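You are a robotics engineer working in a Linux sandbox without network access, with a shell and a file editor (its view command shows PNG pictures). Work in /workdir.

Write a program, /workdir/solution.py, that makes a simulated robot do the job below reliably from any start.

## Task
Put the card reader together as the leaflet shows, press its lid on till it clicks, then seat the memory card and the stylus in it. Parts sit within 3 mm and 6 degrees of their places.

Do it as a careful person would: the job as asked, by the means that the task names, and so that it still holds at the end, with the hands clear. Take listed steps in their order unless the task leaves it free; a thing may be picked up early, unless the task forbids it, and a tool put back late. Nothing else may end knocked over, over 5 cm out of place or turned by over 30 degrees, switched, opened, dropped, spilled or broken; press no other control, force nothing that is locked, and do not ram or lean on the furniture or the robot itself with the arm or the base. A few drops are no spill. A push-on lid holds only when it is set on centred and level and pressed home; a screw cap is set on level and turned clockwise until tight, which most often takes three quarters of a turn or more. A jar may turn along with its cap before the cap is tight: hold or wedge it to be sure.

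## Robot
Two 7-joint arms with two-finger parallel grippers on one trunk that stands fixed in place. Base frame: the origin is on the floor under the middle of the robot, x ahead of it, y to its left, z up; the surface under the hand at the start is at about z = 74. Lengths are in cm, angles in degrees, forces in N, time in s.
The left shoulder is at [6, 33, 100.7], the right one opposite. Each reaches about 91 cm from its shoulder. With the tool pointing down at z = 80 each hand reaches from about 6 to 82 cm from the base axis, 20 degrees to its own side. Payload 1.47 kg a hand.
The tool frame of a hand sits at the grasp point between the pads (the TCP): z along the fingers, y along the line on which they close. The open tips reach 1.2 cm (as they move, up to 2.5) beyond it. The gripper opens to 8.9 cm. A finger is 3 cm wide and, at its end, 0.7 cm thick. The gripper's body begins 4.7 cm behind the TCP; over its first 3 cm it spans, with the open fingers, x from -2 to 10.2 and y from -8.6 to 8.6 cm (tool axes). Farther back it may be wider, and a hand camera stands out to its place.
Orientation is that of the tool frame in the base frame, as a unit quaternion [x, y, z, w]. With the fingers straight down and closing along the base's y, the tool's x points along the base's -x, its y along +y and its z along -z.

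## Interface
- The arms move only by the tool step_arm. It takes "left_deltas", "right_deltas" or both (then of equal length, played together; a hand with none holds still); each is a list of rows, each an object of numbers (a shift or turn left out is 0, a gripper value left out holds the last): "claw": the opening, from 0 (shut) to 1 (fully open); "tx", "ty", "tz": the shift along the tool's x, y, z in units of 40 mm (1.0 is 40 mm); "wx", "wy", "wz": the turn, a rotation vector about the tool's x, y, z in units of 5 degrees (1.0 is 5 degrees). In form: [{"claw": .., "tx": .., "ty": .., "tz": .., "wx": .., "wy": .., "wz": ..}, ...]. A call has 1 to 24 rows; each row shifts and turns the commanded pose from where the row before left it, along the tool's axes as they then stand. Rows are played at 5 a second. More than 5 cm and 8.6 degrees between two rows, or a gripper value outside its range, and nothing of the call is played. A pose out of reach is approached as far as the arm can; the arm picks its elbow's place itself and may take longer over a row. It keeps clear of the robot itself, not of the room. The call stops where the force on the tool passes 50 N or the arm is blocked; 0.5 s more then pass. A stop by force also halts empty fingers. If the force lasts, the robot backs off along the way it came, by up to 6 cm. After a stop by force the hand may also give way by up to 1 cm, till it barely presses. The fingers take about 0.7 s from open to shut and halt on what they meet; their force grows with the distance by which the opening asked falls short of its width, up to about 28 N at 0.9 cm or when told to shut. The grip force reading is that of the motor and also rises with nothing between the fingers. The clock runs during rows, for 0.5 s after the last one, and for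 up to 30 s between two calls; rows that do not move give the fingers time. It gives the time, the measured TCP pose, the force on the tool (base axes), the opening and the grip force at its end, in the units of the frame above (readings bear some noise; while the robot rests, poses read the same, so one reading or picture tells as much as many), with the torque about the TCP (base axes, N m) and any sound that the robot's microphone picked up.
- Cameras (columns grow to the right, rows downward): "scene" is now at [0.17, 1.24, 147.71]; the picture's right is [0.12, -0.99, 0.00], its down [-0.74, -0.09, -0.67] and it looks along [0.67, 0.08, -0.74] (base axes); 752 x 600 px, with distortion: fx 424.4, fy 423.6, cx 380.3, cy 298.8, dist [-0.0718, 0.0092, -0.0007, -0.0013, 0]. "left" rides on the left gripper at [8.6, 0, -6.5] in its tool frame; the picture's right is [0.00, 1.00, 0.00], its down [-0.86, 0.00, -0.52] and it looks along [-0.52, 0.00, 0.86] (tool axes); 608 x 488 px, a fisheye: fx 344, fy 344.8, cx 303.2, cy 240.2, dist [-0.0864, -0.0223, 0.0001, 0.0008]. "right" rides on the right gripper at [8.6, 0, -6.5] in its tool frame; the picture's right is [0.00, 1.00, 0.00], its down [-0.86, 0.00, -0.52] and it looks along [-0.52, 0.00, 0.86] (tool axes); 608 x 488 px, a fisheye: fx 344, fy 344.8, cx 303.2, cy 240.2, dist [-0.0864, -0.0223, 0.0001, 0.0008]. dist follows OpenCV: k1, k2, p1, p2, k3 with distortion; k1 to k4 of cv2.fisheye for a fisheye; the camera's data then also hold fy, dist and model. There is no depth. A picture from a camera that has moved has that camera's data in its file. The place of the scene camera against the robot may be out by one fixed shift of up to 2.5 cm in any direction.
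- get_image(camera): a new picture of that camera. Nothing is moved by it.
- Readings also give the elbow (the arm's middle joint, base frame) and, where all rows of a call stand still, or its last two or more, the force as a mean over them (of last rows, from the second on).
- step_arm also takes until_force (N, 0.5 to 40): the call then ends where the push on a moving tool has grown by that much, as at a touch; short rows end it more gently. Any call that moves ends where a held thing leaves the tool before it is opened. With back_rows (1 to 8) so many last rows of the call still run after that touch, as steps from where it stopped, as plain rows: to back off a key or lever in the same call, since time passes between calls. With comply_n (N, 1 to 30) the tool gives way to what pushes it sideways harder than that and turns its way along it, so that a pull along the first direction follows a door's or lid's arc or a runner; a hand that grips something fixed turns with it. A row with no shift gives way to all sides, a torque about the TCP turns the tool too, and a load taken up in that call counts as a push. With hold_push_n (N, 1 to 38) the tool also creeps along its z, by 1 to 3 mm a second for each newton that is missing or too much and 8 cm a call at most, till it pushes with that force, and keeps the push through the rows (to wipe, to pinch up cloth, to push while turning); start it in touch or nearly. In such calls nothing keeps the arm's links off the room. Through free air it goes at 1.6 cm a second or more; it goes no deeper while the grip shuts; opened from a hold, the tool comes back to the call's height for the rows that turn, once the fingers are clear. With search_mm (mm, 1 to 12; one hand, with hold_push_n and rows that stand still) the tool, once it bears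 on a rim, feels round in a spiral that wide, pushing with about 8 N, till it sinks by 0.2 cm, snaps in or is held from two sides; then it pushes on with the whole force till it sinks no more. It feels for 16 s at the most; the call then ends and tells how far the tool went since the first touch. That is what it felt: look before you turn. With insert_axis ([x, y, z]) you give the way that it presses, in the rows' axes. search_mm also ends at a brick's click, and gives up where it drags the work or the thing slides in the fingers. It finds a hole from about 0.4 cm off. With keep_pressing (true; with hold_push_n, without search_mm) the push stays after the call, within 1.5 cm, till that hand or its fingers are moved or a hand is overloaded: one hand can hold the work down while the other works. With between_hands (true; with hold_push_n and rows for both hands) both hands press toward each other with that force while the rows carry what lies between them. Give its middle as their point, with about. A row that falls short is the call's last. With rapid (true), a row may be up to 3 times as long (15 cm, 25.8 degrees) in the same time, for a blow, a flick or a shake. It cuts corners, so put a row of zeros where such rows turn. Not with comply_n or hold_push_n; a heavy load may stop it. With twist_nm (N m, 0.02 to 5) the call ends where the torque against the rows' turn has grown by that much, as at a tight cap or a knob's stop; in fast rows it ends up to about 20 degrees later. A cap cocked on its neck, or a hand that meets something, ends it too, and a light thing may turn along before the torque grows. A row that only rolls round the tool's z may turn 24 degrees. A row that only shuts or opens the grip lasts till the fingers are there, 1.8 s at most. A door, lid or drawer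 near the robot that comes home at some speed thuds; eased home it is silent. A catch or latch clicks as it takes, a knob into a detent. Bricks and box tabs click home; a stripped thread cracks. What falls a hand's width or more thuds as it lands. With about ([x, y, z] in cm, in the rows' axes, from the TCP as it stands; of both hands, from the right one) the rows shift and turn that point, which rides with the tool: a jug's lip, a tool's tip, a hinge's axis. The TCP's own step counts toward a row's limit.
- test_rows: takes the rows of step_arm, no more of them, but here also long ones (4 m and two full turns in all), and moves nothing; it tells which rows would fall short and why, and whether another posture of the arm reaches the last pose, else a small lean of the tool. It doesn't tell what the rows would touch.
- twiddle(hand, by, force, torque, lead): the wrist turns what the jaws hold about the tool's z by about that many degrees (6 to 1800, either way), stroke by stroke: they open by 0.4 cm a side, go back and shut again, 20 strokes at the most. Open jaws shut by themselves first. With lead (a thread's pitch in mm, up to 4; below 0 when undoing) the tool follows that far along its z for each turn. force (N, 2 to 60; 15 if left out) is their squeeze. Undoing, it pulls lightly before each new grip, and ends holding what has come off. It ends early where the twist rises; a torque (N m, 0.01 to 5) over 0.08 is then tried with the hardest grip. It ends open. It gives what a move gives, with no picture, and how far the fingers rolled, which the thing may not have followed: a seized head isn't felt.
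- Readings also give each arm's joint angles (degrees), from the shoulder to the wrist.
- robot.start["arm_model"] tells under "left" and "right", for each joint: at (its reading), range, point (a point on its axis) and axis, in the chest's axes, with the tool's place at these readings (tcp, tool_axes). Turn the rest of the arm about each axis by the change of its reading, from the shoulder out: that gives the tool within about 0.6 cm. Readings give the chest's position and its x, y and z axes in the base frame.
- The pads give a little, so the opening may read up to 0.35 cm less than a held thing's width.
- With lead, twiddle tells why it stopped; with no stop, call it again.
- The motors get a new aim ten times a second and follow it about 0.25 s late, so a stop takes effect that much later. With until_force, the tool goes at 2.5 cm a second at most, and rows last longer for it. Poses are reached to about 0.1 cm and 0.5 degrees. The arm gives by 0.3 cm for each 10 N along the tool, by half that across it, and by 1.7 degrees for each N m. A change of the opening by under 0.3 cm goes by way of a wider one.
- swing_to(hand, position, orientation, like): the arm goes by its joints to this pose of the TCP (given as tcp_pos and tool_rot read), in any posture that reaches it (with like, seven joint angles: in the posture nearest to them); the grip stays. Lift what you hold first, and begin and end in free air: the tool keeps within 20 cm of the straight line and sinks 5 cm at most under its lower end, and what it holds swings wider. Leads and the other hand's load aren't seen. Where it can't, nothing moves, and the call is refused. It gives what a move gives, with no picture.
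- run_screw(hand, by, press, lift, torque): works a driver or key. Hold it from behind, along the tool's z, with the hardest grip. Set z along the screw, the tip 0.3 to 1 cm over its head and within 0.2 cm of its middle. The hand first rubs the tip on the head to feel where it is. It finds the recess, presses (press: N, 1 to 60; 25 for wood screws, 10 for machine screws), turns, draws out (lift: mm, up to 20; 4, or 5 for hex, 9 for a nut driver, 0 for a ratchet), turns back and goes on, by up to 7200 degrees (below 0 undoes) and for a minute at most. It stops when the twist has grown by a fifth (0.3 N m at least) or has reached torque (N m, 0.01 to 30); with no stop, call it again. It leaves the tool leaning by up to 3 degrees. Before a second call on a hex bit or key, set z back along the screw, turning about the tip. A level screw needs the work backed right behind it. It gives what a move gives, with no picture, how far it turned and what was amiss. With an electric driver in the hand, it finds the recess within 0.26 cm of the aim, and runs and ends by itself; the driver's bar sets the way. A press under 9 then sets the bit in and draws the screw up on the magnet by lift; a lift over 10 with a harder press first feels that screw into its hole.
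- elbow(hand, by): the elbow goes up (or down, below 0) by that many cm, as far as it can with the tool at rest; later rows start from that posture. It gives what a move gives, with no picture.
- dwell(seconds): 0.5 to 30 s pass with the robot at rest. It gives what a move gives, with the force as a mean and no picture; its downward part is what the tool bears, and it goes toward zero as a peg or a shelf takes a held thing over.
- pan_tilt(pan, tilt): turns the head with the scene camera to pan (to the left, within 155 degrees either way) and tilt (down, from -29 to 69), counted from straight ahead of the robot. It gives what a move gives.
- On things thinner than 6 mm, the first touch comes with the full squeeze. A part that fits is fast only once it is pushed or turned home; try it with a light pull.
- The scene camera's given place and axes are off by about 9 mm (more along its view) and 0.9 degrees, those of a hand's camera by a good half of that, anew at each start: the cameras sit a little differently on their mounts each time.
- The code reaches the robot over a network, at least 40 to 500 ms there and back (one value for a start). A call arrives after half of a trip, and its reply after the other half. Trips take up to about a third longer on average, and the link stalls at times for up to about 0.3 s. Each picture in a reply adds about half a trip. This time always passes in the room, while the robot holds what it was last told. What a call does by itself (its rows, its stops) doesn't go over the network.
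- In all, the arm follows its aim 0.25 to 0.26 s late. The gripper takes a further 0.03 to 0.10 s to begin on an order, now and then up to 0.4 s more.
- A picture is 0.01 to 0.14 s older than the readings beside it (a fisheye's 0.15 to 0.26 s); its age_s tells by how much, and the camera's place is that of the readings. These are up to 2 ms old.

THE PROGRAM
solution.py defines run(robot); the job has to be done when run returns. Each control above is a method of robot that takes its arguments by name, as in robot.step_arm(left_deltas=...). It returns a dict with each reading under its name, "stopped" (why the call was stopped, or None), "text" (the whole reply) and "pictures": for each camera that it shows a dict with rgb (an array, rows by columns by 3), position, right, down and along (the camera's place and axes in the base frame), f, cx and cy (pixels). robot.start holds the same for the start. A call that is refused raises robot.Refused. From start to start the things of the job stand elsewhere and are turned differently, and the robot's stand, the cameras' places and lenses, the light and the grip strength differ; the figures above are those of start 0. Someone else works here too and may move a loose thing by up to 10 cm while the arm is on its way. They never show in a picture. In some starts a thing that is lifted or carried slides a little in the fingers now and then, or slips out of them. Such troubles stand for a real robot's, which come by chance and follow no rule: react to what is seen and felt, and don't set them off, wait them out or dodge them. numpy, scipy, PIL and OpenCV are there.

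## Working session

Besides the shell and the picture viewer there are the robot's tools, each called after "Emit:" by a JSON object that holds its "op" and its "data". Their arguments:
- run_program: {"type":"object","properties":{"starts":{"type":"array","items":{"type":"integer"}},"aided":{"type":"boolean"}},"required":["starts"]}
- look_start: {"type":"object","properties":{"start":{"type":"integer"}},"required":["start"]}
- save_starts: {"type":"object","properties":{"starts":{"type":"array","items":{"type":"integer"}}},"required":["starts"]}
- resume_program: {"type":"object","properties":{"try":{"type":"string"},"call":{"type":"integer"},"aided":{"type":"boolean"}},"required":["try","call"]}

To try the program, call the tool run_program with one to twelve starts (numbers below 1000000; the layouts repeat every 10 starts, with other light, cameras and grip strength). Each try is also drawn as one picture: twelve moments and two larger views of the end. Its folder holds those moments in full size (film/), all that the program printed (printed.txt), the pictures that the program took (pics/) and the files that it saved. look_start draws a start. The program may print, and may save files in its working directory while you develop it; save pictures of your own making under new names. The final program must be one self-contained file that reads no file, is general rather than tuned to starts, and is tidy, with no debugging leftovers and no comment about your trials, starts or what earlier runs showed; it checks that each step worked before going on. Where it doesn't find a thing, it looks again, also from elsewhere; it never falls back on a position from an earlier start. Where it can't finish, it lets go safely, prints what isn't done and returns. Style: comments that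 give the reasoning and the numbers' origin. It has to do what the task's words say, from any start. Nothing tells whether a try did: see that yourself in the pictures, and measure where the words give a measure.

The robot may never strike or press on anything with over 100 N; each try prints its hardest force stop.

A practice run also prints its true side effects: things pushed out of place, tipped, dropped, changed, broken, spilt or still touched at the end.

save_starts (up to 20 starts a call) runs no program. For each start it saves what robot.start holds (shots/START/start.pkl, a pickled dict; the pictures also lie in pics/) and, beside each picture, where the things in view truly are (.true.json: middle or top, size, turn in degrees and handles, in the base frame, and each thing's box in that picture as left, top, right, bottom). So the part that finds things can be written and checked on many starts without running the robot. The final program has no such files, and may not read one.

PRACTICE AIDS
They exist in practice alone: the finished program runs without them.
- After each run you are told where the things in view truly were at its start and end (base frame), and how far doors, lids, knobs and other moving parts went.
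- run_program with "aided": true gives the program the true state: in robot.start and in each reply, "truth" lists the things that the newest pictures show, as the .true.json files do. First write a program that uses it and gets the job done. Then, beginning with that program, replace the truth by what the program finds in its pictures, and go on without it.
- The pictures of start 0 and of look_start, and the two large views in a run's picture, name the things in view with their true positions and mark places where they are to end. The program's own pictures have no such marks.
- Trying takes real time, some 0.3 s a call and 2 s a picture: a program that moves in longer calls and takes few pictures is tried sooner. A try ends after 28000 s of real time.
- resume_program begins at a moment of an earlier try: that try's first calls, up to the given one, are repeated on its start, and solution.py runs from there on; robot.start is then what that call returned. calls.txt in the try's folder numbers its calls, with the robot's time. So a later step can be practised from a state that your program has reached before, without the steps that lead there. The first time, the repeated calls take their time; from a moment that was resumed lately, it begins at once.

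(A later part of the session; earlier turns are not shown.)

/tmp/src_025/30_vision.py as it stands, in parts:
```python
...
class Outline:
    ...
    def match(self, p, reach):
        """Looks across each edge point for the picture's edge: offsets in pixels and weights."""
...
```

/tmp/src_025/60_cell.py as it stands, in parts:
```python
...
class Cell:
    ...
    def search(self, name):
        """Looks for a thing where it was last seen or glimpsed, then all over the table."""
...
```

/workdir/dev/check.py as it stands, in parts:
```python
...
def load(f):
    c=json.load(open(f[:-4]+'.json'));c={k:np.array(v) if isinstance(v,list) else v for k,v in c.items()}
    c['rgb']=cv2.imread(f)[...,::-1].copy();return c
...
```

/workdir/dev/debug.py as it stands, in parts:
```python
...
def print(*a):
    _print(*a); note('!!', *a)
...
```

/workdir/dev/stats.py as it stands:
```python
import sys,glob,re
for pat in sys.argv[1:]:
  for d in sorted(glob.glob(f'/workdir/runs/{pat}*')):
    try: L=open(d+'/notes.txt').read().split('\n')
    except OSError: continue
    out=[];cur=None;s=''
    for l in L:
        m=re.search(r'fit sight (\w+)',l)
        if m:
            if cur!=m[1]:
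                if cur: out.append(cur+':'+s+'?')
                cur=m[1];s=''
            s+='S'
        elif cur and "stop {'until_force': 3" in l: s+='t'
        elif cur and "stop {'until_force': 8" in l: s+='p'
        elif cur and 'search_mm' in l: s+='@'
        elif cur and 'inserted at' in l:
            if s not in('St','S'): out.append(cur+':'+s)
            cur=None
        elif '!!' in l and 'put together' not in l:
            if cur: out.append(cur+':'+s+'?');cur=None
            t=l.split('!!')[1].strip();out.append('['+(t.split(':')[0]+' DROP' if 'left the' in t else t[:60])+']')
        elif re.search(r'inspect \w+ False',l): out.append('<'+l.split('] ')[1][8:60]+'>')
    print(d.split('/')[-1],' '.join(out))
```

Emit:
{"op": "run_program", "data": {"starts": [110,111,112,114,115,116,118,119,123,127,131,134]}}

```text
start 110: the program ran to its end; ended at 1120 s after 492 calls; force stops 0; side effects: none; picture: runs/025_start110/film.png
truly, at the start (base frame, cm): reader shell middle [67.7, -1.1, 74.6], turned -98.0 degrees; circuit board middle [58.3, -1.9, 74.8], turned -156.0 degrees; battery pack middle [53.8, 14.2, 74.9], turned -7.0 degrees; brass sleeve middle [49.3, -4.8, 75.4], turned -64.0 degrees; red button middle [52.3, -0.2, 75.1], turned 164.0 degrees; light pipe middle [68.4, -18.6, 75.2], turned -106.0 degrees; memory card middle [72.0, -13.5, 76.0], turned -90.0 degrees; reader stylus tool middle [68.7, -2.4, 75.6], turned -13.0 degrees; reader lid middle [72.2, 12.4, 75.2], turned -98.0 degrees
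truly, at the end (base frame, cm): reader shell middle [40.2, 4.3, 74.6], turned 0.0 degrees; brass sleeve middle [43.1, 5.8, 75.7], turned 125.0 degrees; red button middle [37.5, 3.6, 76.4], turned 34.0 degrees; light pipe middle [39.6, 3.4, 76.1], turned 169.0 degrees; memory card middle [38.6, 5.5, 76.6], turned 0.0 degrees; reader stylus tool middle [43.1, 5.8, 77.7], turned 0.0 degrees; reader lid middle [40.2, 4.3, 75.8], turned 0.0 degrees
board: the right arm did not arrive: stopped in row 8 (right hand): the held thing left the tool; the commanded pose is now the measured one
pipe: the right arm did not arrive: stopped in row 13 (right hand): the held thing left the tool; the commanded pose is now the measured one
lid: the left arm did not arrive: stopped in row 23 (left hand): the held thing left the tool; the commanded pose is now the measured one
card: the right arm did not arrive: stopped in row 16 (right hand): the held thing left the tool; the commanded pose is now the measured one
card: the left arm did not arrive: stopped in row 3 (left hand): the held thing left the tool; the commanded pose is now the measured one
The card reader is put together.
calls 492 real 1348 cpu 208

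start 111: the program ran to its end; ended at 1115 s after 511 calls; force stops 0; side effects: none; picture: runs/025_start111/film.png
truly, at the start (base frame, cm): reader shell middle [64.0, 7.6, 74.6], turned -64.0 degrees; circuit board middle [54.6, 16.2, 74.8], turned 1.0 degrees; battery pack middle [43.7, 9.7, 74.9], turned -60.0 degrees; brass sleeve middle [53.3, -8.4, 75.4], turned 59.0 degrees; red button middle [58.0, -3.2, 75.1], turned 32.0 degrees; light pipe middle [58.1, -11.6, 75.2], turned 44.0 degrees; memory card middle [72.0, -3.5, 76.0], turned -90.0 degrees; reader stylus tool middle [65.6, 4.8, 76.2], turned -54.0 degrees; reader lid middle [73.9, 42.8, 75.2], turned -3.0 degrees
truly, at the end (base frame, cm): reader shell middle [41.6, -4.3, 74.6], turned 1.0 degrees; brass sleeve middle [44.5, -2.7, 75.7], turned -82.0 degrees; red button middle [38.9, -5.1, 76.4], turned -178.0 degrees; light pipe middle [41.0, -5.1, 76.1], turned -96.0 degrees; memory card middle [40.0, -3.1, 76.6], turned 1.0 degrees; reader stylus tool middle [44.4, -2.7, 77.7], turned 1.0 degrees; reader lid middle [41.6, -4.3, 75.8], turned 1.0 degrees
shell: the left arm did not arrive: stopped in row 22 (left hand): the held thing left the tool; the commanded pose is now the measured one
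shell: the left arm did not arrive: stopped in row 24 (left hand): the held thing left the tool; the commanded pose is now the measured one
board: the left arm did not arrive: stopped in row 7 (left hand): the held thing left the tool; the commanded pose is now the measured one
board: the right arm did not arrive: stopped in row 24 (left hand): the held thing left the tool; the commanded pose is now the measured one
board: the left arm did not arrive: stopped in row 9 (left hand): the held thing left the tool; the commanded pose is now the measured one
battery: the right arm did not arrive: stopped in row 7 (right hand): the held thing left the tool; the commanded pose is now the measured one
battery: the battery lies differently from what was thought
lid: the left arm did not arrive: stopped in row 9 (left hand): the held thing left the tool; the commanded pose is now the measured one
The card reader is put together.
calls 511 real 1413 cpu 249

start 112: the program ran to its end; ended at 788 s after 293 calls; force stops 0; side effects: none; picture: runs/025_start112/film.png
truly, at the start (base frame, cm): reader shell middle [69.6, 9.3, 74.6], turned -122.0 degrees; circuit board middle [78.3, 29.5, 74.8], turned 130.0 degrees; battery pack middle [60.6, 19.9, 74.9], turned 30.0 degrees; brass sleeve middle [78.5, 1.0, 75.4], turned -132.0 degrees; red button middle [59.5, -17.0, 75.1], turned -2.0 degrees; light pipe middle [63.9, -18.0, 75.2], turned -172.0 degrees; memory card middle [77.0, -8.5, 76.0], turned -90.0 degrees; reader stylus tool middle [70.3, 7.5, 75.7], turned -140.0 degrees; reader lid middle [60.9, -2.8, 75.2], turned 171.0 degrees
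truly, at the end (base frame, cm): reader shell middle [44.2, 0.2, 74.6], turned 1.0 degrees; brass sleeve middle [47.0, 1.8, 75.7], turned 175.0 degrees; red button middle [41.5, -0.7, 76.4], turned -102.0 degrees; light pipe middle [43.6, -0.8, 76.1], turned 37.0 degrees; memory card middle [42.5, 1.4, 76.6], turned 1.0 degrees; reader stylus tool middle [47.0, 1.7, 77.7], turned 1.0 degrees; reader lid middle [44.2, 0.2, 75.8], turned 1.0 degrees
The card reader is put together.
calls 293 real 1118 cpu 170

start 114: the program ran to its end; ended at 1038 s after 492 calls; force stops 0; side effects: none; picture: runs/025_start114/film.png
truly, at the start (base frame, cm): reader shell middle [66.1, 1.3, 74.6], turned -96.0 degrees; circuit board middle [70.9, 2.2, 75.5], turned -60.0 degrees; battery pack middle [64.7, 22.2, 74.9], turned 90.0 degrees; brass sleeve middle [74.4, 9.9, 75.4], turned -158.0 degrees; red button middle [67.9, -28.2, 75.1], turned 169.0 degrees; light pipe middle [76.7, 3.8, 75.2], turned 111.0 degrees; memory card middle [72.0, -13.5, 76.0], turned -90.0 degrees; reader stylus tool middle [62.8, 1.8, 75.4], turned -137.0 degrees; reader lid middle [52.9, 10.8, 75.2], turned -141.0 degrees
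truly, at the end (base frame, cm): reader shell middle [49.2, -6.8, 74.6], turned 1.0 degrees; brass sleeve middle [52.1, -5.3, 75.7], turned 160.0 degrees; memory card middle [47.6, -5.6, 76.6], turned 0.0 degrees; reader stylus tool middle [52.1, -5.3, 77.7], turned 1.0 degrees; reader lid middle [49.2, -6.8, 75.8], turned 1.0 degrees
shell: the right arm did not arrive: stopped in row 7 (right hand): the held thing left the tool; the commanded pose is now the measured one
button: the right arm did not arrive: stopped in row 10 (right hand): the held thing left the tool; the commanded pose is now the measured one
button: the button lies differently from what was thought
button: the button lies differently from what was thought
pipe: the left arm did not arrive: stopped in row 10 (left hand): the held thing left the tool; the commanded pose is now the measured one
stylus: the right arm did not arrive: fell short
The card reader is put together.
calls 492 real 1266 cpu 192

start 115: the program ran to its end; ended at 768 s after 314 calls; force stops 0; side effects: none; picture: runs/025_start115/film.png
truly, at the start (base frame, cm): reader shell middle [64.7, -14.4, 74.6], turned -86.0 degrees; circuit board middle [73.7, -11.8, 74.8], turned -93.0 degrees; battery pack middle [55.5, 20.1, 74.9], turned -46.0 degrees; brass sleeve middle [74.1, -24.6, 75.4], turned -142.0 degrees; red button middle [49.3, -16.6, 75.1], turned 54.0 degrees; light pipe middle [71.3, -4.5, 75.2], turned -160.0 degrees; memory card middle [72.0, -23.5, 76.0], turned -90.0 degrees; reader stylus tool middle [63.7, -18.6, 75.5], turned 146.0 degrees; reader lid middle [69.5, 4.7, 75.2], turned 106.0 degrees
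truly, at the end (base frame, cm): reader shell middle [46.4, -0.2, 74.6], turned 0.0 degrees; brass sleeve middle [49.3, 1.3, 75.7], turned -127.0 degrees; red button middle [43.7, -1.0, 76.4], turned 44.0 degrees; light pipe middle [45.8, -1.1, 76.1], turned -8.0 degrees; memory card middle [44.8, 1.0, 76.6], turned 0.0 degrees; reader stylus tool middle [49.3, 1.3, 77.7], turned 0.0 degrees; reader lid middle [46.4, -0.2, 75.8], turned 0.0 degrees
lid: the lid is not where it was
card: the card lies differently from what was thought
The card reader is put together.
calls 314 real 1173 cpu 224

start 116: the program ran to its end; ended at 799 s after 363 calls; force stops 0; side effects: none; picture: runs/025_start116/film.png
truly, at the start (base frame, cm): reader shell middle [62.9, -3.3, 74.6], turned 49.0 degrees; circuit board middle [52.0, 18.8, 74.8], turned -179.0 degrees; battery pack middle [50.4, 10.8, 74.9], turned 57.0 degrees; brass sleeve middle [55.1, -24.6, 75.4], turned 76.0 degrees; red button middle [40.6, -25.0, 75.1], turned 152.0 degrees; light pipe middle [64.1, -15.5, 75.2], turned -133.0 degrees; memory card middle [67.0, -18.5, 76.0], turned -90.0 degrees; reader stylus tool middle [57.9, -17.4, 75.0], turned -81.0 degrees; reader lid middle [65.1, 31.4, 75.2], turned 161.0 degrees
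truly, at the end (base frame, cm): reader shell middle [46.3, -2.6, 74.6], turned -1.0 degrees; brass sleeve middle [49.2, -1.1, 75.7], turned -68.0 degrees; red button middle [43.5, -3.3, 76.4], turned -56.0 degrees; light pipe middle [45.6, -3.5, 76.1], turned -175.0 degrees; memory card middle [44.6, -1.4, 76.6], turned -1.0 degrees; reader stylus tool middle [49.2, -1.1, 77.7], turned -1.0 degrees; reader lid middle [46.3, -2.6, 75.8], turned -1.0 degrees
shell: the left arm did not arrive: stopped in row 8 (left hand): the held thing left the tool; the commanded pose is now the measured one
battery: the right arm did not arrive: stopped in row 10 (right hand): the held thing left the tool; the commanded pose is now the measured one
card: the left arm did not arrive: stopped in row 1 (right hand): the held thing left the tool; the commanded pose is now the measured one
The card reader is put together.
calls 363 real 1048 cpu 135

start 118: the program ran to its end; ended at 1090 s after 441 calls; force stops 0; side effects: none; picture: runs/025_start118/film.png
truly, at the start (base frame, cm): reader shell middle [49.7, -14.2, 74.6], turned -75.0 degrees; circuit board middle [63.6, 11.0, 74.8], turned -134.0 degrees; battery pack middle [74.7, 23.2, 74.9], turned 40.0 degrees; brass sleeve middle [64.3, 1.3, 75.4], turned -179.0 degrees; red button middle [57.7, 5.5, 75.1], turned 123.0 degrees; light pipe middle [73.8, -12.6, 74.5], turned -170.0 degrees; memory card middle [72.2, -8.5, 76.0], turned -90.0 degrees; reader stylus tool middle [66.9, -14.4, 75.0], turned -166.0 degrees; reader lid middle [50.9, 13.6, 75.2], turned 60.0 degrees; leaflet middle [93.1, -2.5, 87.3], turned -78.0 degrees
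truly, at the end (base frame, cm): reader shell middle [44.0, -2.4, 74.6], turned 0.0 degrees; brass sleeve middle [46.9, -0.9, 75.7], turned -112.0 degrees; red button middle [41.3, -3.1, 76.4], turned 18.0 degrees; light pipe middle [43.4, -3.3, 76.1], turned -83.0 degrees; memory card middle [42.4, -1.1, 76.6], turned -1.0 degrees; reader stylus tool middle [47.0, -0.9, 77.7], turned 0.0 degrees; reader lid middle [44.0, -2.4, 75.8], turned 0.0 degrees
pipe: the left arm did not arrive: stopped in row 9 (left hand): the held thing left the tool; the commanded pose is now the measured one
lid: the right arm did not arrive: stopped in row 9 (right hand): the held thing left the tool; the commanded pose is now the measured one
The card reader is put together.
calls 441 real 1454 cpu 262

start 119: the program ran to its end; ended at 840 s after 400 calls; force stops 0; side effects: none; picture: runs/025_start119/film.png
truly, at the start (base frame, cm): reader shell middle [61.6, 1.5, 74.6], turned -84.0 degrees; circuit board middle [49.5, 5.6, 74.8], turned 16.0 degrees; battery pack middle [46.9, 22.1, 74.9], turned 150.0 degrees; brass sleeve middle [64.2, -13.4, 75.4], turned 127.0 degrees; red button middle [62.9, -19.9, 75.1], turned -43.0 degrees; light pipe middle [67.4, 4.2, 75.2], turned -33.0 degrees; memory card middle [67.0, -8.5, 76.0], turned -90.0 degrees; reader stylus tool middle [59.8, 2.3, 76.3], turned -130.0 degrees; reader lid middle [63.1, 13.2, 75.2], turned -14.0 degrees
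truly, at the end (base frame, cm): reader shell middle [41.9, -8.6, 74.6], turned 1.0 degrees; brass sleeve middle [44.8, -7.0, 75.7], turned -133.0 degrees; red button middle [39.3, -9.4, 76.4], turned -142.0 degrees; memory card middle [40.4, -7.4, 76.6], turned 0.0 degrees; reader stylus tool middle [44.8, -7.0, 77.7], turned 1.0 degrees; reader lid middle [41.9, -8.6, 75.8], turned 1.0 degrees
button: the fingers missed the button
pipe: the left arm did not arrive: stopped in row 16 (left hand): the held thing left the tool; the commanded pose is now the measured one
stylus: the left arm did not arrive: stopped in row 23 (left hand): the held thing left the tool; the commanded pose is now the measured one
The card reader is put together.
calls 400 real 1104 cpu 152

start 123: the program ran to its end; ended at 717 s after 283 calls; force stops 0; side effects: none; picture: runs/025_start123/film.png
truly, at the start (base frame, cm): reader shell middle [48.8, -14.1, 74.6], turned 12.0 degrees; circuit board middle [59.1, 26.1, 75.4], turned 32.0 degrees; battery pack middle [60.0, 14.1, 74.9], turned -91.0 degrees; brass sleeve middle [59.3, 18.9, 75.4], turned 140.0 degrees; red button middle [42.9, 5.6, 75.1], turned 164.0 degrees; light pipe middle [56.5, -1.5, 75.2], turned 48.0 degrees; memory card middle [67.0, 1.5, 76.0], turned -90.0 degrees; reader stylus tool middle [67.1, -5.4, 77.4], turned -13.0 degrees; reader lid middle [58.6, 6.5, 75.2], turned 174.0 degrees; leaflet middle [79.2, 18.9, 87.3], turned -89.0 degrees; mug middle [97.5, -33.0, 78.7], turned -60.0 degrees
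truly, at the end (base frame, cm): reader shell middle [45.0, -7.1, 74.6], turned -1.0 degrees; red button middle [42.2, -7.9, 76.4], turned 67.0 degrees; memory card middle [43.4, -5.9, 76.6], turned -1.0 degrees; reader stylus tool middle [47.9, -5.7, 77.7], turned -1.0 degrees; reader lid middle [45.0, -7.1, 75.8], turned -1.0 degrees
The card reader is put together.
calls 283 real 981 cpu 127

start 127: the program ran to its end; ended at 852 s after 309 calls; force stops 0; side effects: none; picture: runs/025_start127/film.png
truly, at the start (base frame, cm): reader shell middle [44.7, -11.9, 74.6], turned 78.0 degrees; circuit board middle [70.4, 5.5, 74.8], turned -146.0 degrees; battery pack middle [58.3, 6.6, 74.9], turned 120.0 degrees; brass sleeve middle [67.4, -4.6, 75.4], turned 93.0 degrees; red button middle [72.7, 11.3, 75.1], turned 18.0 degrees; light pipe middle [58.7, -6.4, 75.2], turned 32.0 degrees; memory card middle [72.0, -13.5, 76.0], turned -90.0 degrees; reader stylus tool middle [85.6, -24.5, 75.0], turned 28.0 degrees; reader lid middle [50.9, 16.5, 75.2], turned -72.0 degrees
truly, at the end (base frame, cm): reader shell middle [46.4, -0.2, 74.6], turned 0.0 degrees; brass sleeve middle [49.3, 1.3, 75.7], turned -5.0 degrees; red button middle [43.7, -1.0, 76.4], turned 127.0 degrees; light pipe middle [45.8, -1.1, 76.1], turned -58.0 degrees; memory card middle [44.8, 1.0, 76.6], turned 0.0 degrees; reader stylus tool middle [49.3, 1.3, 77.7], turned 0.0 degrees; reader lid middle [46.4, -0.2, 75.8], turned 0.0 degrees
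lid: the fingers missed the lid
The card reader is put together.
calls 309 real 1017 cpu 124

start 131: the program ran to its end; ended at 658 s after 304 calls; force stops 0; side effects: none; picture: runs/025_start131/film.png
truly, at the start (base frame, cm): reader shell middle [64.0, 7.5, 74.6], turned -64.0 degrees; circuit board middle [54.6, 16.2, 74.8], turned 1.0 degrees; battery pack middle [43.7, 9.7, 74.9], turned -60.0 degrees; brass sleeve middle [53.3, -8.4, 75.4], turned 59.0 degrees; red button middle [58.0, -3.3, 75.1], turned 32.0 degrees; light pipe middle [58.1, -11.6, 75.2], turned 44.0 degrees; memory card middle [72.0, -3.5, 76.0], turned -90.0 degrees; reader stylus tool middle [65.6, 4.8, 76.2], turned -54.0 degrees; reader lid middle [73.9, 42.8, 75.2], turned -3.0 degrees
truly, at the end (base frame, cm): reader shell middle [41.4, -3.9, 74.6], turned 0.0 degrees; brass sleeve middle [44.3, -2.4, 75.7], turned -113.0 degrees; red button middle [38.7, -4.7, 76.4], turned 95.0 degrees; light pipe middle [40.8, -4.8, 76.1], turned -96.0 degrees; memory card middle [39.8, -2.7, 76.6], turned 0.0 degrees; reader stylus tool middle [44.2, -2.4, 77.7], turned 0.0 degrees; reader lid middle [41.4, -3.9, 75.8], turned 0.0 degrees
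The card reader is put together.
calls 304 real 940 cpu 123

start 134: the program ran to its end; ended at 697 s after 328 calls; force stops 0; side effects: none; picture: runs/025_start134/film.png
truly, at the start (base frame, cm): reader shell middle [66.1, 1.3, 74.6], turned -96.0 degrees; circuit board middle [70.9, 2.2, 75.5], turned -60.0 degrees; battery pack middle [64.7, 22.2, 74.9], turned 90.0 degrees; brass sleeve middle [74.4, 9.9, 75.4], turned -158.0 degrees; red button middle [67.9, -28.2, 75.1], turned 169.0 degrees; memory card middle [72.0, -13.5, 76.0], turned -90.0 degrees; reader stylus tool middle [62.8, 1.8, 75.4], turned -137.0 degrees; reader lid middle [52.9, 10.8, 75.2], turned -141.0 degrees
truly, at the end (base frame, cm): reader shell middle [49.2, -6.7, 74.6], turned 1.0 degrees; brass sleeve middle [52.2, -5.2, 75.7], turned 100.0 degrees; red button middle [46.6, -7.5, 76.4], turned -68.0 degrees; light pipe middle [48.7, -7.6, 76.1], turned 152.0 degrees; memory card middle [47.6, -5.5, 76.6], turned 0.0 degrees; reader stylus tool middle [52.2, -5.2, 77.7], turned 1.0 degrees; reader lid middle [49.2, -6.7, 75.8], turned 1.0 degrees
The card reader is put together.
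calls 328 real 983 cpu 123
```

```bash
cd /workdir; python dev/check.py 025 114:49.2,-6.8 119:41.9,-8.6 123:45.0,-7.1 111:41.6,-4.3; cp /tmp/a.png /tmp/b.png; python dev/stats.py 025 | tail -30
```

```text
025_start110 [board DROP] [pipe DROP] [lid DROP] [card DROP] [card DROP] card:Stp stylus:SttttttttSt
025_start111 [shell DROP] [shell DROP] [board DROP] [board DROP] board:Stttttttt? [board DROP] [battery DROP] [battery: the battery lies differently from what was thought] [lid DROP] lid:Stt
025_start112 board:Stt sleeve:Stt button:Stp
025_start114 [shell DROP] [button DROP] [button: the button lies differently from what was thought] [button: the button lies differently from what was thought] button:Sttp [pipe DROP] card:Stttt [stylus: the right arm did not arrive: fell short] stylus:Stttt
025_start115 board:Stt [lid: the lid is not where it was] [card: the card lies differently from what was thought] stylus:Stt
025_start116 [shell DROP] [battery DROP] sleeve:Sttttt lid:Stttt [card DROP] card:Sttp
025_start118 pipe:S? [pipe DROP] lid:S? [lid DROP] stylus:Sttttt
025_start119 sleeve:Sttp [button: the fingers missed the button] button:Stt [pipe DROP] [stylus DROP] stylus:Sttt
025_start123 board:Stt sleeve:Stt card:Stt stylus:SttttttttStttt
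025_start127 [lid: the fingers missed the lid] card:Stt
025_start131 board:Stt sleeve:Sttt lid:Stt
025_start134 sleeve:Stttttttt lid:Stttt stylus:Sttt
```

View /tmp/b.png

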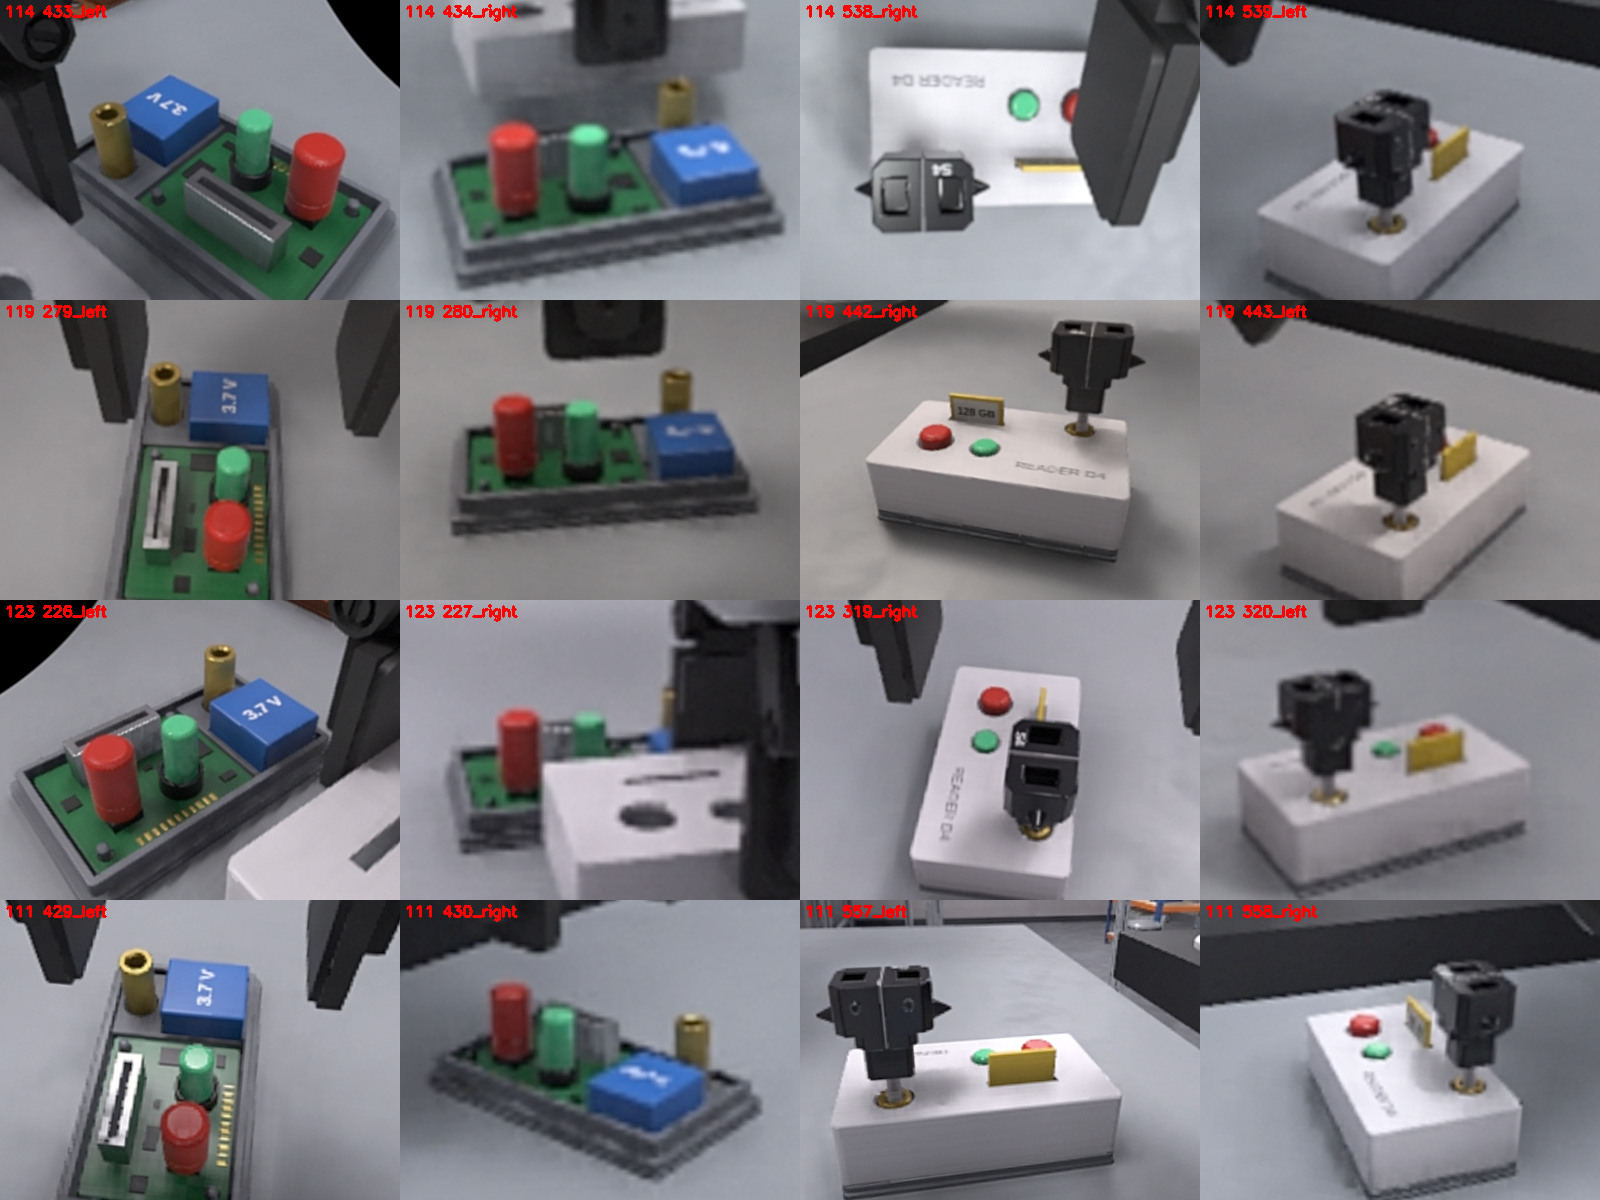

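```bash
cd /workdir; cat > dev/offs.py <<'E'
import re,glob,sys,numpy as np
np.set_printoptions(precision=1,suppress=True)
def vec(s): return np.array(s.split(),float)
rows=[]
for run in sorted(r for a in sys.argv[2:] for r in glob.glob(f'/workdir/runs/{a}*')):
    name=None
    for l in open(run+'/notes.txt'):
        m=re.match(r'\[(\d+)\] plan (\w+) .*\(\'(\w+)\', \'w([\d.]+).*tilt (\d+)->(\d+).*goal \[.*\] y(\S+)',l)
        if m: name,side,w,tilt,gy=m[2],m[3],m[4],m[6],m[7]
        m=re.search(r'watcher \[(.*?)\] tool y \[(.*?)\]',l)
        if m: ty=vec(m[2])
        m=re.search(r'fit sight (.*)',l)
        if m: ft=m[1]
        m=re.search(r'\[(\d+)\]  sight held mm\[(.*?)\] deg\[(.*?)\].*home \[(.*?)\]',l)
        if m: call=m[1];home=vec(m[4]);held=vec(m[2]);deg=vec(m[3]);n=0
        if 'until_force' in l and name: n=n+1 if 'home' in dir() else 0
        m=re.search(r'inserted at \[(.*?)\]',l)
        if m and name==sys.argv[1]:
            d=10*(vec(m[1])-home); rows.append(d)
            print(run[-12:],call,side[0],'w',w,'tilt',tilt,'gy',gy,'ty',ty[:2],'n',n,'off',d,'held',held,deg,ft)
print(np.mean(rows,0),np.std(rows,0))
E
python dev/offs.py stylus 023 024 025 | cut -c1-200
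```

```text
023_start100 263 l w 2.75 tilt 45 gy 2.4 ty [1. 0.] n 1 off [-0.6 -0.2  0.6] held [-0.4  0.2 -0.6] [-0.  -0.  -0.1] stylus 0.58/333 lid 0.86/814
023_start101 417 l w 2.75 tilt 45 gy -0.2 ty [ 1. -0.] n 1 off [-0.5  0.1 -0.2] held [ 0.1 -0.6  0.4] [-0.1 -0.3 -0.1] stylus 0.67/353 lid 0.85/792
023_start102 344 l w 2.75 tilt 45 gy 2.5 ty [1. 0.] n 1 off [1.  0.4 0.6] held [-0.1 -0.   0.1] [0.1 0.3 0.1] stylus 0.55/359 lid 0.80/792
023_start103 246 r w 2.05 tilt 0 gy -0.1 ty [-0. -1.] n 1 off [0.9 0.  0. ] held [ 0.4 -0.4 -0.4] [-0.4 -0.3  0.1] stylus 0.52/344 lid 0.84/880
023_start104 327 l w 2.75 tilt 45 gy 0.4 ty [1. 0.] n 1 off [0.8 0.  0. ] held [-0.1  0.1 -0.5] [-0.2  0.1 -0. ] stylus 0.70/361 lid 0.84/758
023_start105 290 l w 2.75 tilt 45 gy 0.3 ty [1. 0.] n 1 off [ 0.3 -0.1  0.5] held [ 0.6 -0.2  0.1] [ 0.  -0.5 -0.2] stylus 0.64/360 lid 0.85/767
023_start106 294 l w 2.75 tilt 45 gy -1.3 ty [ 1. -0.] n 1 off [1.1 0.1 0.6] held [0.2 0.1 1. ] [-0.  -0.2 -0.1] stylus 0.77/342 lid 0.84/830
023_start107 357 l w 2.75 tilt 45 gy -0.7 ty [ 1. -0.] n 1 off [ 1.2 -0.2 -0.1] held [ 0.1 -0.1  0.4] [0.1 0.6 0.1] stylus 0.62/348 lid 0.84/831
023_start108 319 l w 2.75 tilt 30 gy 0.1 ty [1. 0.] n 1 off [ 0.2 -0.3  0. ] held [-0.4  0.1 -0.2] [0.2 0.3 0.1] stylus 0.69/389 lid 0.83/777
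023_start109 270 l w 2.75 tilt 45 gy 1.4 ty [1. 0.] n 1 off [0.9 0.  0.1] held [ 0.3 -0.4 -1.2] [0.1 0.2 0.1] stylus 0.60/354 lid 0.82/789
023_start113 241 r w 2.05 tilt 0 gy -0.3 ty [-0. -1.] n 1 off [-0.6 -2.1  0.4] held [-0.4  0.1 -0.5] [ 0.6  0.  -0.1] stylus 0.67/325 lid 0.90/902
023_start117 273 l w 2.75 tilt 45 gy 1.1 ty [1. 0.] n 1 off [-0.4  0.8  0.1] held [ 0.2  0.3 -1.1] [-0.  -0.1  0. ] stylus 0.67/352 lid 0.83/769
/024_start73 454 r w 2.05 tilt 0 gy -0.1 ty [-0. -1.] n 2 off [-1.2  0.3 -0.2] held [-0.5  0.2 -0.9] [ 0.1 -0.1 -0.1] stylus 0.61/341 lid 0.85/895
/024_start76 405 l w 2.75 tilt 45 gy 122.3 ty [ 0.5 -0.8] n 1 off [ 1.3 -0.5  0.2] held [0.4 0.3 0.4] [-0.1 -0.4  0.1] stylus 0.75/353 lid 0.88/791
/024_start78 369 r w 2.75 tilt 60 gy 2.2 ty [1. 0.] n 1 off [ 0.6 -1.  -0.4] held [ 0.1 -0.6 -0.2] [ 0.  -0.1 -0.1] stylus 0.62/346 lid 0.88/1033
/024_start79 595 r w 2.75 tilt 45 gy -0.0 ty [-1.  0.] n 1 off [ 0.2 -0.2 -1.1] held [ 0.5  0.2 -0.5] [-0.1 -0.5  0.1] stylus 0.82/352 lid 0.86/866
025_start110 480 l w 2.75 tilt 45 gy -0.3 ty [ 1. -0.] n 1 off [-0.5  0.   0.2] held [-0.  -0.6 -0.1] [ 0.  -0.1 -0. ] stylus 0.67/347 lid 0.81/754
025_start111 498 l w 2.75 tilt 45 gy 0.9 ty [1. 0.] n 1 off [ 0.2  0.5 -0.2] held [-0.3 -0.2  0.4] [0.1 0.4 0.2] stylus 0.66/339 lid 0.80/813
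025_start112 282 l w 2.75 tilt 45 gy 1.6 ty [1. 0.] n 1 off [ 0.4 -0.9  0.6] held [ 0.4 -0.4 -0.6] [-0.  -0.2 -0.1] stylus 0.67/359 lid 0.86/800
025_start114 479 r w 2.75 tilt 60 gy 0.8 ty [1. 0.] n 4 off [ 0.  -1.8 -0.8] held [-0.4 -0.9  0.5] [-0.2  0.2 -0. ] stylus 0.70/319 lid 0.88/976
025_start115 302 l w 2.75 tilt 45 gy 0.0 ty [1. 0.] n 2 off [0.1 0.6 0. ] held [-0.1 -0.9 -1.3] [ 0.  -0.3 -0. ] stylus 0.65/366 lid 0.87/762
025_start116 350 l w 2.75 tilt 45 gy -0.8 ty [ 1. -0.] n 1 off [ 1.4 -0.6 -0.2] held [  0.1 -12.4   1.9] [-8.6 -0.2  0. ] stylus 0.72/394 lid 0.82/817
025_start118 425 l w 2.75 tilt 45 gy -0.1 ty [ 1. -0.] n 5 off [ 1.9 -0.1  0.2] held [ 0.5  0.2 -0.1] [-0.1 -0.6 -0. ] stylus 0.70/362 lid 0.82/760
025_start119 385 r w 2.75 tilt 45 gy 1.1 ty [-1. -0.] n 3 off [-0.4 -0.6  0.6] held [-0.3  0.6 -4. ] [-0.1 -0.  -0. ] stylus 0.82/377 lid 0.86/822
025_start123 268 r w 2.05 tilt 0 gy -1.0 ty [-0. -1.] n 4 off [ 0.8 -0.3  0.5] held [ 0.  -0.   0.1] [ 0.   0.1 -0.1] stylus 0.70/321 lid 0.88/894
025_start127 298 l w 2.75 tilt 45 gy -0.1 ty [ 1. -0.] n 1 off [ 0.3  0.6 -0.3] held [-0.4  0.2  0.1] [-0.   0.  -0.1] stylus 0.67/348 lid 0.78/763
025_start131 291 l w 2.75 tilt 45 gy 0.4 ty [1. 0.] n 1 off [ 0.1 -0.4  0.4] held [0.  0.2 0.3] [ 0.1 -0.2 -0.1] stylus 0.64/353 lid 0.86/815
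025_start134 315 l w 2.75 tilt 45 gy 0.7 ty [1. 0.] n 3 off [ 0.8  0.1 -0.7] held [-0.1 -0.3  0.2] [0.  0.3 0.1] stylus 0.70/354 lid 0.84/806
[ 0.4 -0.2  0.1] [0.7 0.6 0.4]
```

```bash
cd /workdir; for n in board battery sleeve button pipe lid card; do echo $n; python dev/offs.py $n 023 024 025 | tail -1;  done; grep -v '^\[2[0-9]\]    ' runs/025_start123/notes.txt | cut -c1-170 | sed -n '/advance stylus/,$p'
```

```text
board
[ 0.1  0.1 -0.1] [0.7 0.5 0.4]
battery
[0.1 0.  0.1] [0.7 0.5 0.4]
sleeve
[ 0.1 -0.   0.4] [0.5 0.6 0.5]
button
[0.2 0.  0.9] [0.7 0.5 0.4]
pipe
[ 0.   0.  -0.3] [0.5 0.5 0.4]
lid
[ 0.1 -0.1  1.1] [0.7 0.7 0.3]
card
[0.4 0.3 1.3] [0.6 0.7 2.1]
[237] == advance stylus lost set() t 602
[237] plan stylus  ('right', 'w2.05', 'cost 3.2', 'final', 'tilt 0->0', 'goal [47.99 -5.72 74.24] y-1.0 t0.0') cpu 6
[239]     swing_to left [-31.8, -3.0, 3.1, 119.4, 0.0, 63.4, -86.6]
[250] picked stylus [67.14 -5.34 74.05] y-12.4 t0.4 w 2.08 vs plan mm[ 0.  -0.  -0.3] deg[-0. -0.  0.]
[251]  beside [-2.08 -4.97 -1.26] cpu 0.2
[253]  watcher [10.44 13.73 13.08] tool y [-0.02 -1.   -0.  ] twist -42 61
[255]   fit sight stylus 0.70/325 lid 0.89/877
[255]  sight held mm[-0.5 -0.2 -1.1] deg[ 0.4  0.1 -0. ] reader mm[-2. -0.  0.] deg[ 0. -0.  0.] home [47.72 -5.71 82.53]
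[257]    stop {'until_force': 3.0} [47.78 -5.71 85.37] F [0.4, -0.6, 1.0] w 2.08 stopped in row 10 (right hand): touch
[258]    stop {'until_force': 3.0} [47.64 -5.64 85.37] F [0.0, -0.6, 0.4] w 2.08 stopped in row 6 (right hand): touch
[259]    stop {'until_force': 3.0} [47.71 -5.77 85.37] F [0.5, -0.1, 0.5] w 2.08 stopped in row 8 (right hand): touch
[260]    stop {'until_force': 3.0} [47.69 -5.63 85.36] F [-0.8, -0.2, 0.4] w 2.08 stopped in row 6 (right hand): touch
[261]    stop {'until_force': 3.0} [47.67 -5.73 85.4 ] F [-0.9, 0.2, 0.7] w 2.08 stopped in row 8 (right hand): touch
[262]    stop {'until_force': 3.0} [47.74 -5.69 85.36] F [-0.1, -0.6, 0.8] w 2.08 stopped in row 6 (right hand): touch
[263]    stop {'until_force': 3.0} [47.88 -5.79 85.38] F [0.0, 0.4, -0.1] w 2.08 stopped in row 8 (right hand): touch
[264]    stop {'until_force': 3.0} [47.75 -5.53 85.38] F [0.0, 0.4, 0.2] w 2.08 stopped in row 8 (right hand): touch
[268]   fit sight stylus 0.70/321 lid 0.88/894
[268]  sight held mm[ 0.  -0.   0.1] deg[ 0.   0.1 -0.1] reader mm[ 0.4  0.1 -0. ] deg[-0.   0.  -0.1] home [47.76 -5.68 82.51]
[270]    stop {'until_force': 3.0} [47.77 -5.69 85.38] F [-0.7, 0.3, 1.3] w 2.08 stopped in row 10 (right hand): touch
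[271]    stop {'until_force': 3.0} [47.68 -5.71 85.4 ] F [-1.2, 0.1, 0.5] w 2.08 stopped in row 8 (right hand): touch
[272]    stop {'until_force': 3.0} [47.79 -5.49 85.35] F [-0.2, -0.7, 0.8] w 2.08 stopped in row 7 (right hand): touch
[274]    stop {'until_force': 3.0} [47.84 -5.71 82.56] F [-0.2, -0.3, 0.1] w 2.08 stopped in row 12 (right hand): touch
[274]  inserted at [47.84 -5.71 82.56]
[279]   fit inspect stylus 0.79/339 lid 0.88/855
[279] inspect stylus True [0.07 0.01 0.03 0.7 ] lost set() seated ['shell', 'board', 'battery', 'sleeve', 'button', 'pipe', 'lid', 'card']
[283]     swing_to right [-27.9, -3.0, -0.9, 119.3, 0.0, 63.6, -86.8]
[283] !! The card reader is put together.
```

```bash
cd /workdir; python - <<'E'
import glob,json
seen={}
for f in sorted(glob.glob('shots/*/pics/*.true.json')+glob.glob('shots/*/*.true.json')):
    s=int(f.split('/')[1]); d=json.load(open(f))
    L=d if isinstance(d,list) else d.get('things',d)
    for t in L:
        seen.setdefault(s%10,{})[t['name']]=t
for k in sorted(seen):
    print(k,'; '.join('%s %s %s'%(n,t.get('centre') or t.get('top'),t.get('size')) for n,t in seen[k].items() if not any(w in n for w in ('reader','circuit','battery','brass','button','pipe','memory'))))
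E
```

```text
0 
1 leaflet [86.2, 2.1, 87.3] [42.0, 19.3, 26.5]
2 
3 leaflet [79.2, 18.9, 87.3] [42.0, 19.3, 26.5]
4 leaflet [90.4, -12.2, 87.3] [42.0, 19.3, 26.5]
5 leaflet [92.9, -18.6, 87.3] [42.0, 19.3, 26.5]
6 
7 
8 
9 leaflet [87.0, 11.4, 87.3] [42.0, 19.3, 26.5]
```

View /workdir/runs/025_start114/film.png

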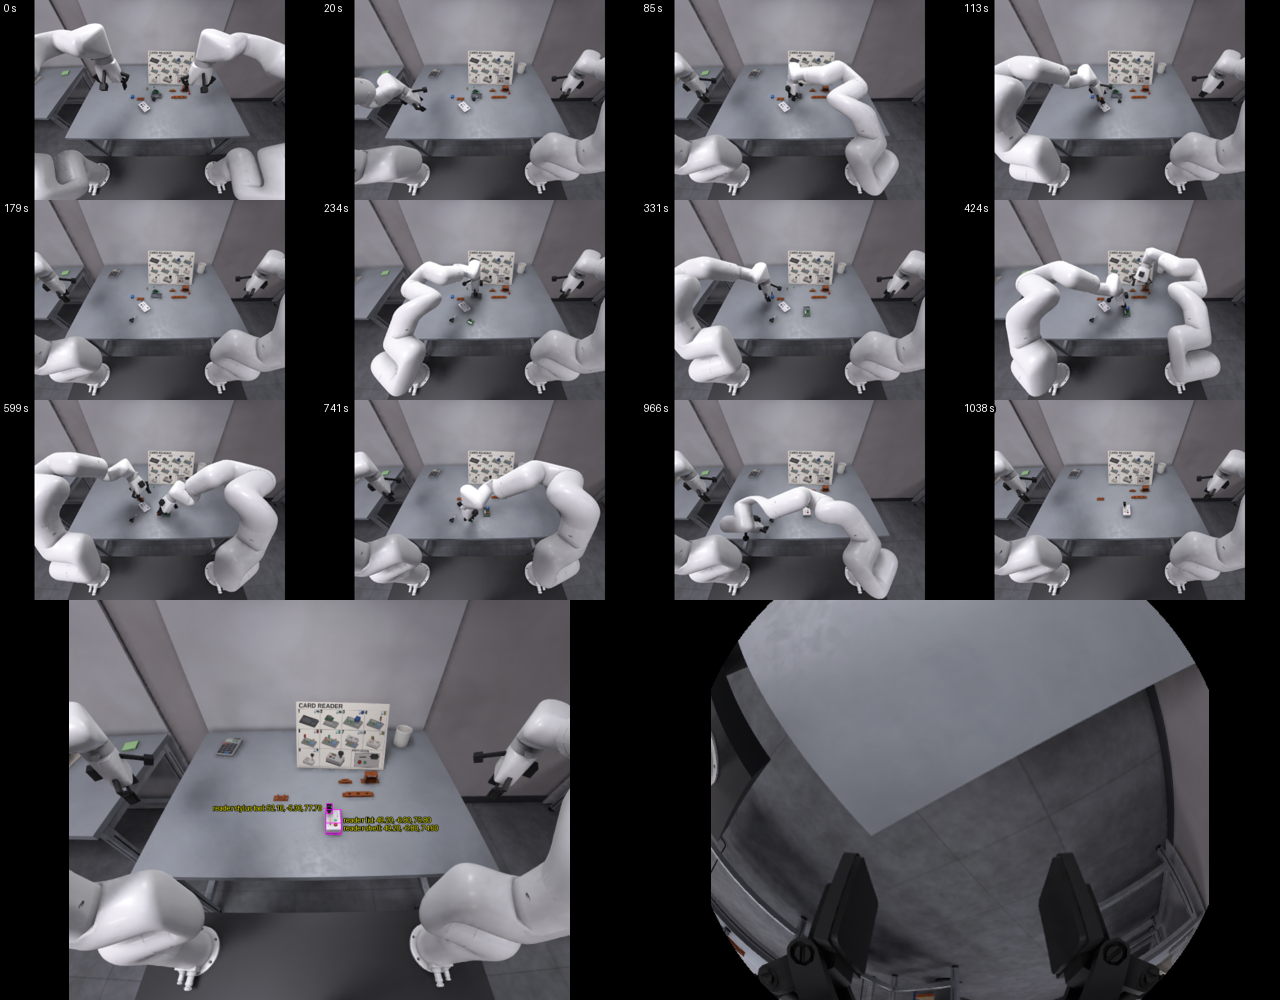

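```bash
cd /workdir; grep -v '^\[2[0-9]\]    ' runs/025_start114/notes.txt | cut -c1-190 | sed -n '/advance stylus/,$p'; grep -v '^\[2[0-9]\]    ' runs/025_start114/notes.txt | cut -c1-190 | sed -n '/advance button/,/advance pipe/p' | head -60
```

```text
[436] == advance stylus lost set() t 897
[436] plan stylus  ('right', 'w2.75', 'cost 7.2', 'final', 'tilt 45->45', 'goal [51.91 -5.35 74.22] y0.8 t0.0') cpu 5
[439]    TEXT ['right hand out of reach, approached as far as the arm can: row 11 (row 11: the arm would meet the other arm; short by 1.8 cm and 3.0 degrees)']
[440]     elbow right [82.1, 47.8, -8.7, 79.5, -37.1, 70.5, 121.7]
[440]    TEXT ['right hand out of reach, approached as far as the arm can: row 1']
[441]    TEXT ['right hand out of reach, approached as far as the arm can: row 2 (row 2: the arm would meet the other arm; short by 1.9 cm and 3.0 degrees)']
[443]    TEXT ['right hand out of reach, approached as far as the arm can: row 2 (row 2: the arm would meet the other arm; short by 1.5 cm and 3.0 degrees)']
[444]    TEXT ['right hand out of reach, approached as far as the arm can: row 1 (row 1: the arm would meet the other arm; short by 2.1 cm and 4.0 degrees)']
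[445]    TEXT ['right hand out of reach, approached as far as the arm can: row 1 (row 1: the arm would meet the other arm; short by 2.1 cm and 4.0 degrees)']
[446]    TEXT ['right hand out of reach, approached as far as the arm can: row 1 (row 1: the arm would meet the other arm; short by 2.0 cm and 4.0 degrees)']
[447]    TEXT ['right hand out of reach, approached as far as the arm can: row 1 (row 1: the arm would meet the other arm; short by 2.0 cm and 4.0 degrees)']
[448]    TEXT ['right hand out of reach, approached as far as the arm can: row 1 (row 1: the arm would meet the other arm; short by 1.9 cm and 4.0 degrees)']
[449]    TEXT ['right hand out of reach, approached as far as the arm can: row 1 (row 1: the arm would meet the other arm; short by 2.1 cm and 4.0 degrees)']
[450]    TEXT ['right hand out of reach, approached as far as the arm can: row 1 (row 1: the arm would meet the other arm; short by 2.2 cm and 4.0 degrees)']
[451]    TEXT ['right hand out of reach, approached as far as the arm can: row 1 (row 1: the arm would meet the other arm; short by 1.8 cm and 4.0 degrees)']
[452]    TEXT ['right hand out of reach, approached as far as the arm can: row 2 (row 2: the arm would meet the other arm; short by 2.3 cm and 4.0 degrees)']
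[453]     elbow right [56.0, 46.6, 32.3, 76.5, -61.4, 89.5, 114.9]
[453]    TEXT ['right hand out of reach, approached as far as the arm can: row 1']
[454]    TEXT ['right hand out of reach, approached as far as the arm can: row 2 (row 2: the arm would meet the other arm; short by 2.1 cm and 5.0 degrees)']
[454] !! stylus: the right arm did not arrive: fell short
[458] == advance stylus lost set() t 952
[458] plan stylus  ('right', 'w2.75', 'cost 8.1', 'final', 'tilt 30->60', 'goal [51.91 -5.35 74.22] y0.8 t0.0') cpu 7
[472] picked stylus [46.21 16.13 75.02] y59.6 t90.0 w 2.78 vs plan mm[-0.   0.3 -0. ] deg[ 0. -0. -0.]
[473]  beside [-3.38 -1.12 -8.42] cpu 0.4
[476]     elbow right [-14.1, 22.5, 11.7, 125.6, 66.5, 63.4, -143.1]
[476]    TEXT ['right hand out of reach, approached as far as the arm can: row 1']
[477]  watcher [10.61 14.5  10.86] tool y [ 1.    0.01 -0.  ] twist 143 64
[479]   fit sight stylus 0.70/319 lid 0.88/976
[479]  sight held mm[-0.4 -0.9  0.5] deg[-0.2  0.2 -0. ] reader mm[0.9 0.9 0. ] deg[ 0. -0.  0.] home [52.06 -7.85 81.92]
[481]    stop {'until_force': 3.0} [52.14 -7.88 84.66] F [0.5, -0.5, 0.8] w 2.78 stopped in row 12 (right hand): touch
[482]    stop {'until_force': 3.0} [52.05 -7.85 84.64] F [1.4, 0.3, 1.3] w 2.78 stopped in row 10 (right hand): touch
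[483]    stop {'until_force': 3.0} [51.99 -7.69 84.67] F [0.4, 0.0, 0.8] w 2.78 stopped in row 9 (right hand): touch
[485]    stop {'until_force': 3.0} [52.06 -8.03 81.84] F [0.0, 0.0, 1.6] w 2.78 stopped in row 12 (right hand): touch
[485]  inserted at [52.06 -8.03 81.84]
[490]   fit inspect stylus 0.76/332 lid 0.89/622
[490] inspect stylus True [0.08 0.05 0.4  0.16] lost set() seated ['shell', 'board', 'battery', 'sleeve', 'button', 'pipe', 'lid', 'card']
[492] !! The card reader is put together.
[197] == advance button lost set() t 431
[197] plan button  ('right', 'w1.28', 'cost 5.0', 'final', 'tilt 0->0', 'goal [46.28 -7.89 75.29] y90.6 t0.0') cpu 3
[200]     swing_to left [-26.7, -2.8, -2.1, 119.2, -0.1, 63.8, -86.9]
[212] picked button [ 67.96 -28.18  74.  ] y57.2 t0.0 w 1.27 vs plan mm[ 0.   0.  -0.2] deg[0. 0. 0.]
[213]  beside [-6.99 -1.07 -0.21] cpu 0.2
[214]    stop {} [ 57.38 -14.36  82.18] F [-0.4, 1.5, -0.7] w 0.02 stopped in row 10 (right hand): the held thing left the tool
[214] !! button: the right arm did not arrive: stopped in row 10 (right hand): the held thing left the tool; the commanded pose is now the measured one
[218] == advance button lost {'button'} t 468
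[218] search button
[224]   found [ 64.83 -27.6   76.49] y14.9 t170.5 [ 64.89 -27.77  75.4 ] None cpu 2
[224] == advance button lost set() t 468
[224] plan button  ('right', 'w1.28', 'cost 21.0', '', 'tilt 36->45', 'goal [ 51.   -25.1   74.65] y175.3 t90.0') cpu 7
[230] !! button: the button lies differently from what was thought
[234] == advance button lost set() t 498
[234] plan button  ('right', 'w1.28', 'cost 5.0', 'final', 'tilt 0->0', 'goal [46.26 -7.83 75.29] y90.3 t0.0') cpu 3
[240] !! button: the button lies differently from what was thought
[244] == advance button lost set() t 514
[244] plan button  ('right', 'w1.28', 'cost 21.3', '', 'tilt 30->60', 'goal [ 51.   -22.9   74.65] y27.2 t90.0') cpu 7
[257] picked button [ 64.94 -27.71  76.2 ] y-97.1 t180.0 w 1.28 vs plan mm[ 0.  -0.   0.2] deg[-0. -0.  0.]
[260]   fit set_down button 0.59/148
[261]    stop {'until_force': 3.0} [ 51.01 -21.8   76.64] F [0.0, 0.7, 0.8] w 1.28 stopped in row 15 (right hand): touch
[265] set down; goal [ 51.   -22.9   74.65] y27.2 t90.0 lost set()
[265] == advance button lost set() t 514
[265] plan button  ('right', 'w1.28', 'cost 11.3', 'final', 'tilt 60->30', 'goal [46.26 -7.83 75.29] y105.3 t0.0') cpu 5
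[277] picked button [ 50.75 -22.81  74.64] y-89.6 t90.0 w 1.27 vs plan mm[-0.1  0.   0. ] deg[ 0. -0. -0.]
[278]  beside [-7.01 -1.14  3.81] cpu 0.2
[282]  watcher [ 7.68  8.27 11.45] tool y [-0.96 -0.26  0.  ] twist -62 61
[284]   fit sight button 0.78/253 board 0.62/666
[284]  sight held mm[-0.4 -0.7  0.1] deg[-0.2 -0.   0.1] reader mm[-0.5  1.6  0. ] deg[-0.  -0.   0.5] home [46.75 -9.65 78.31]
[286]    stop {'until_force': 3.0} [46.56 -9.73 78.99] F [0.0, 0.0, 1.0] w 1.27 stopped in row 9 (right hand): touch
[287]    stop {'until_force': 3.0} [46.93 -9.64 78.44] F [-0.5, 0.7, 0.3] w 1.27 stopped in row 13 (right hand): touch
[288]    stop {'until_force': 8} [46.94 -9.66 78.43] F [0.2, 0.0, 0.6] w 1.27 stopped in row 6 (right hand): touch
[288]  inserted at [46.94 -9.66 78.43]
[293]   fit inspect button 0.81/299 board 0.64/635
[293] inspect button True [0.02 0.05 1.06 0.  ] lost set() seated ['shell', 'board', 'battery', 'sleeve']
[293] == advance pipe lost set() t 600
```

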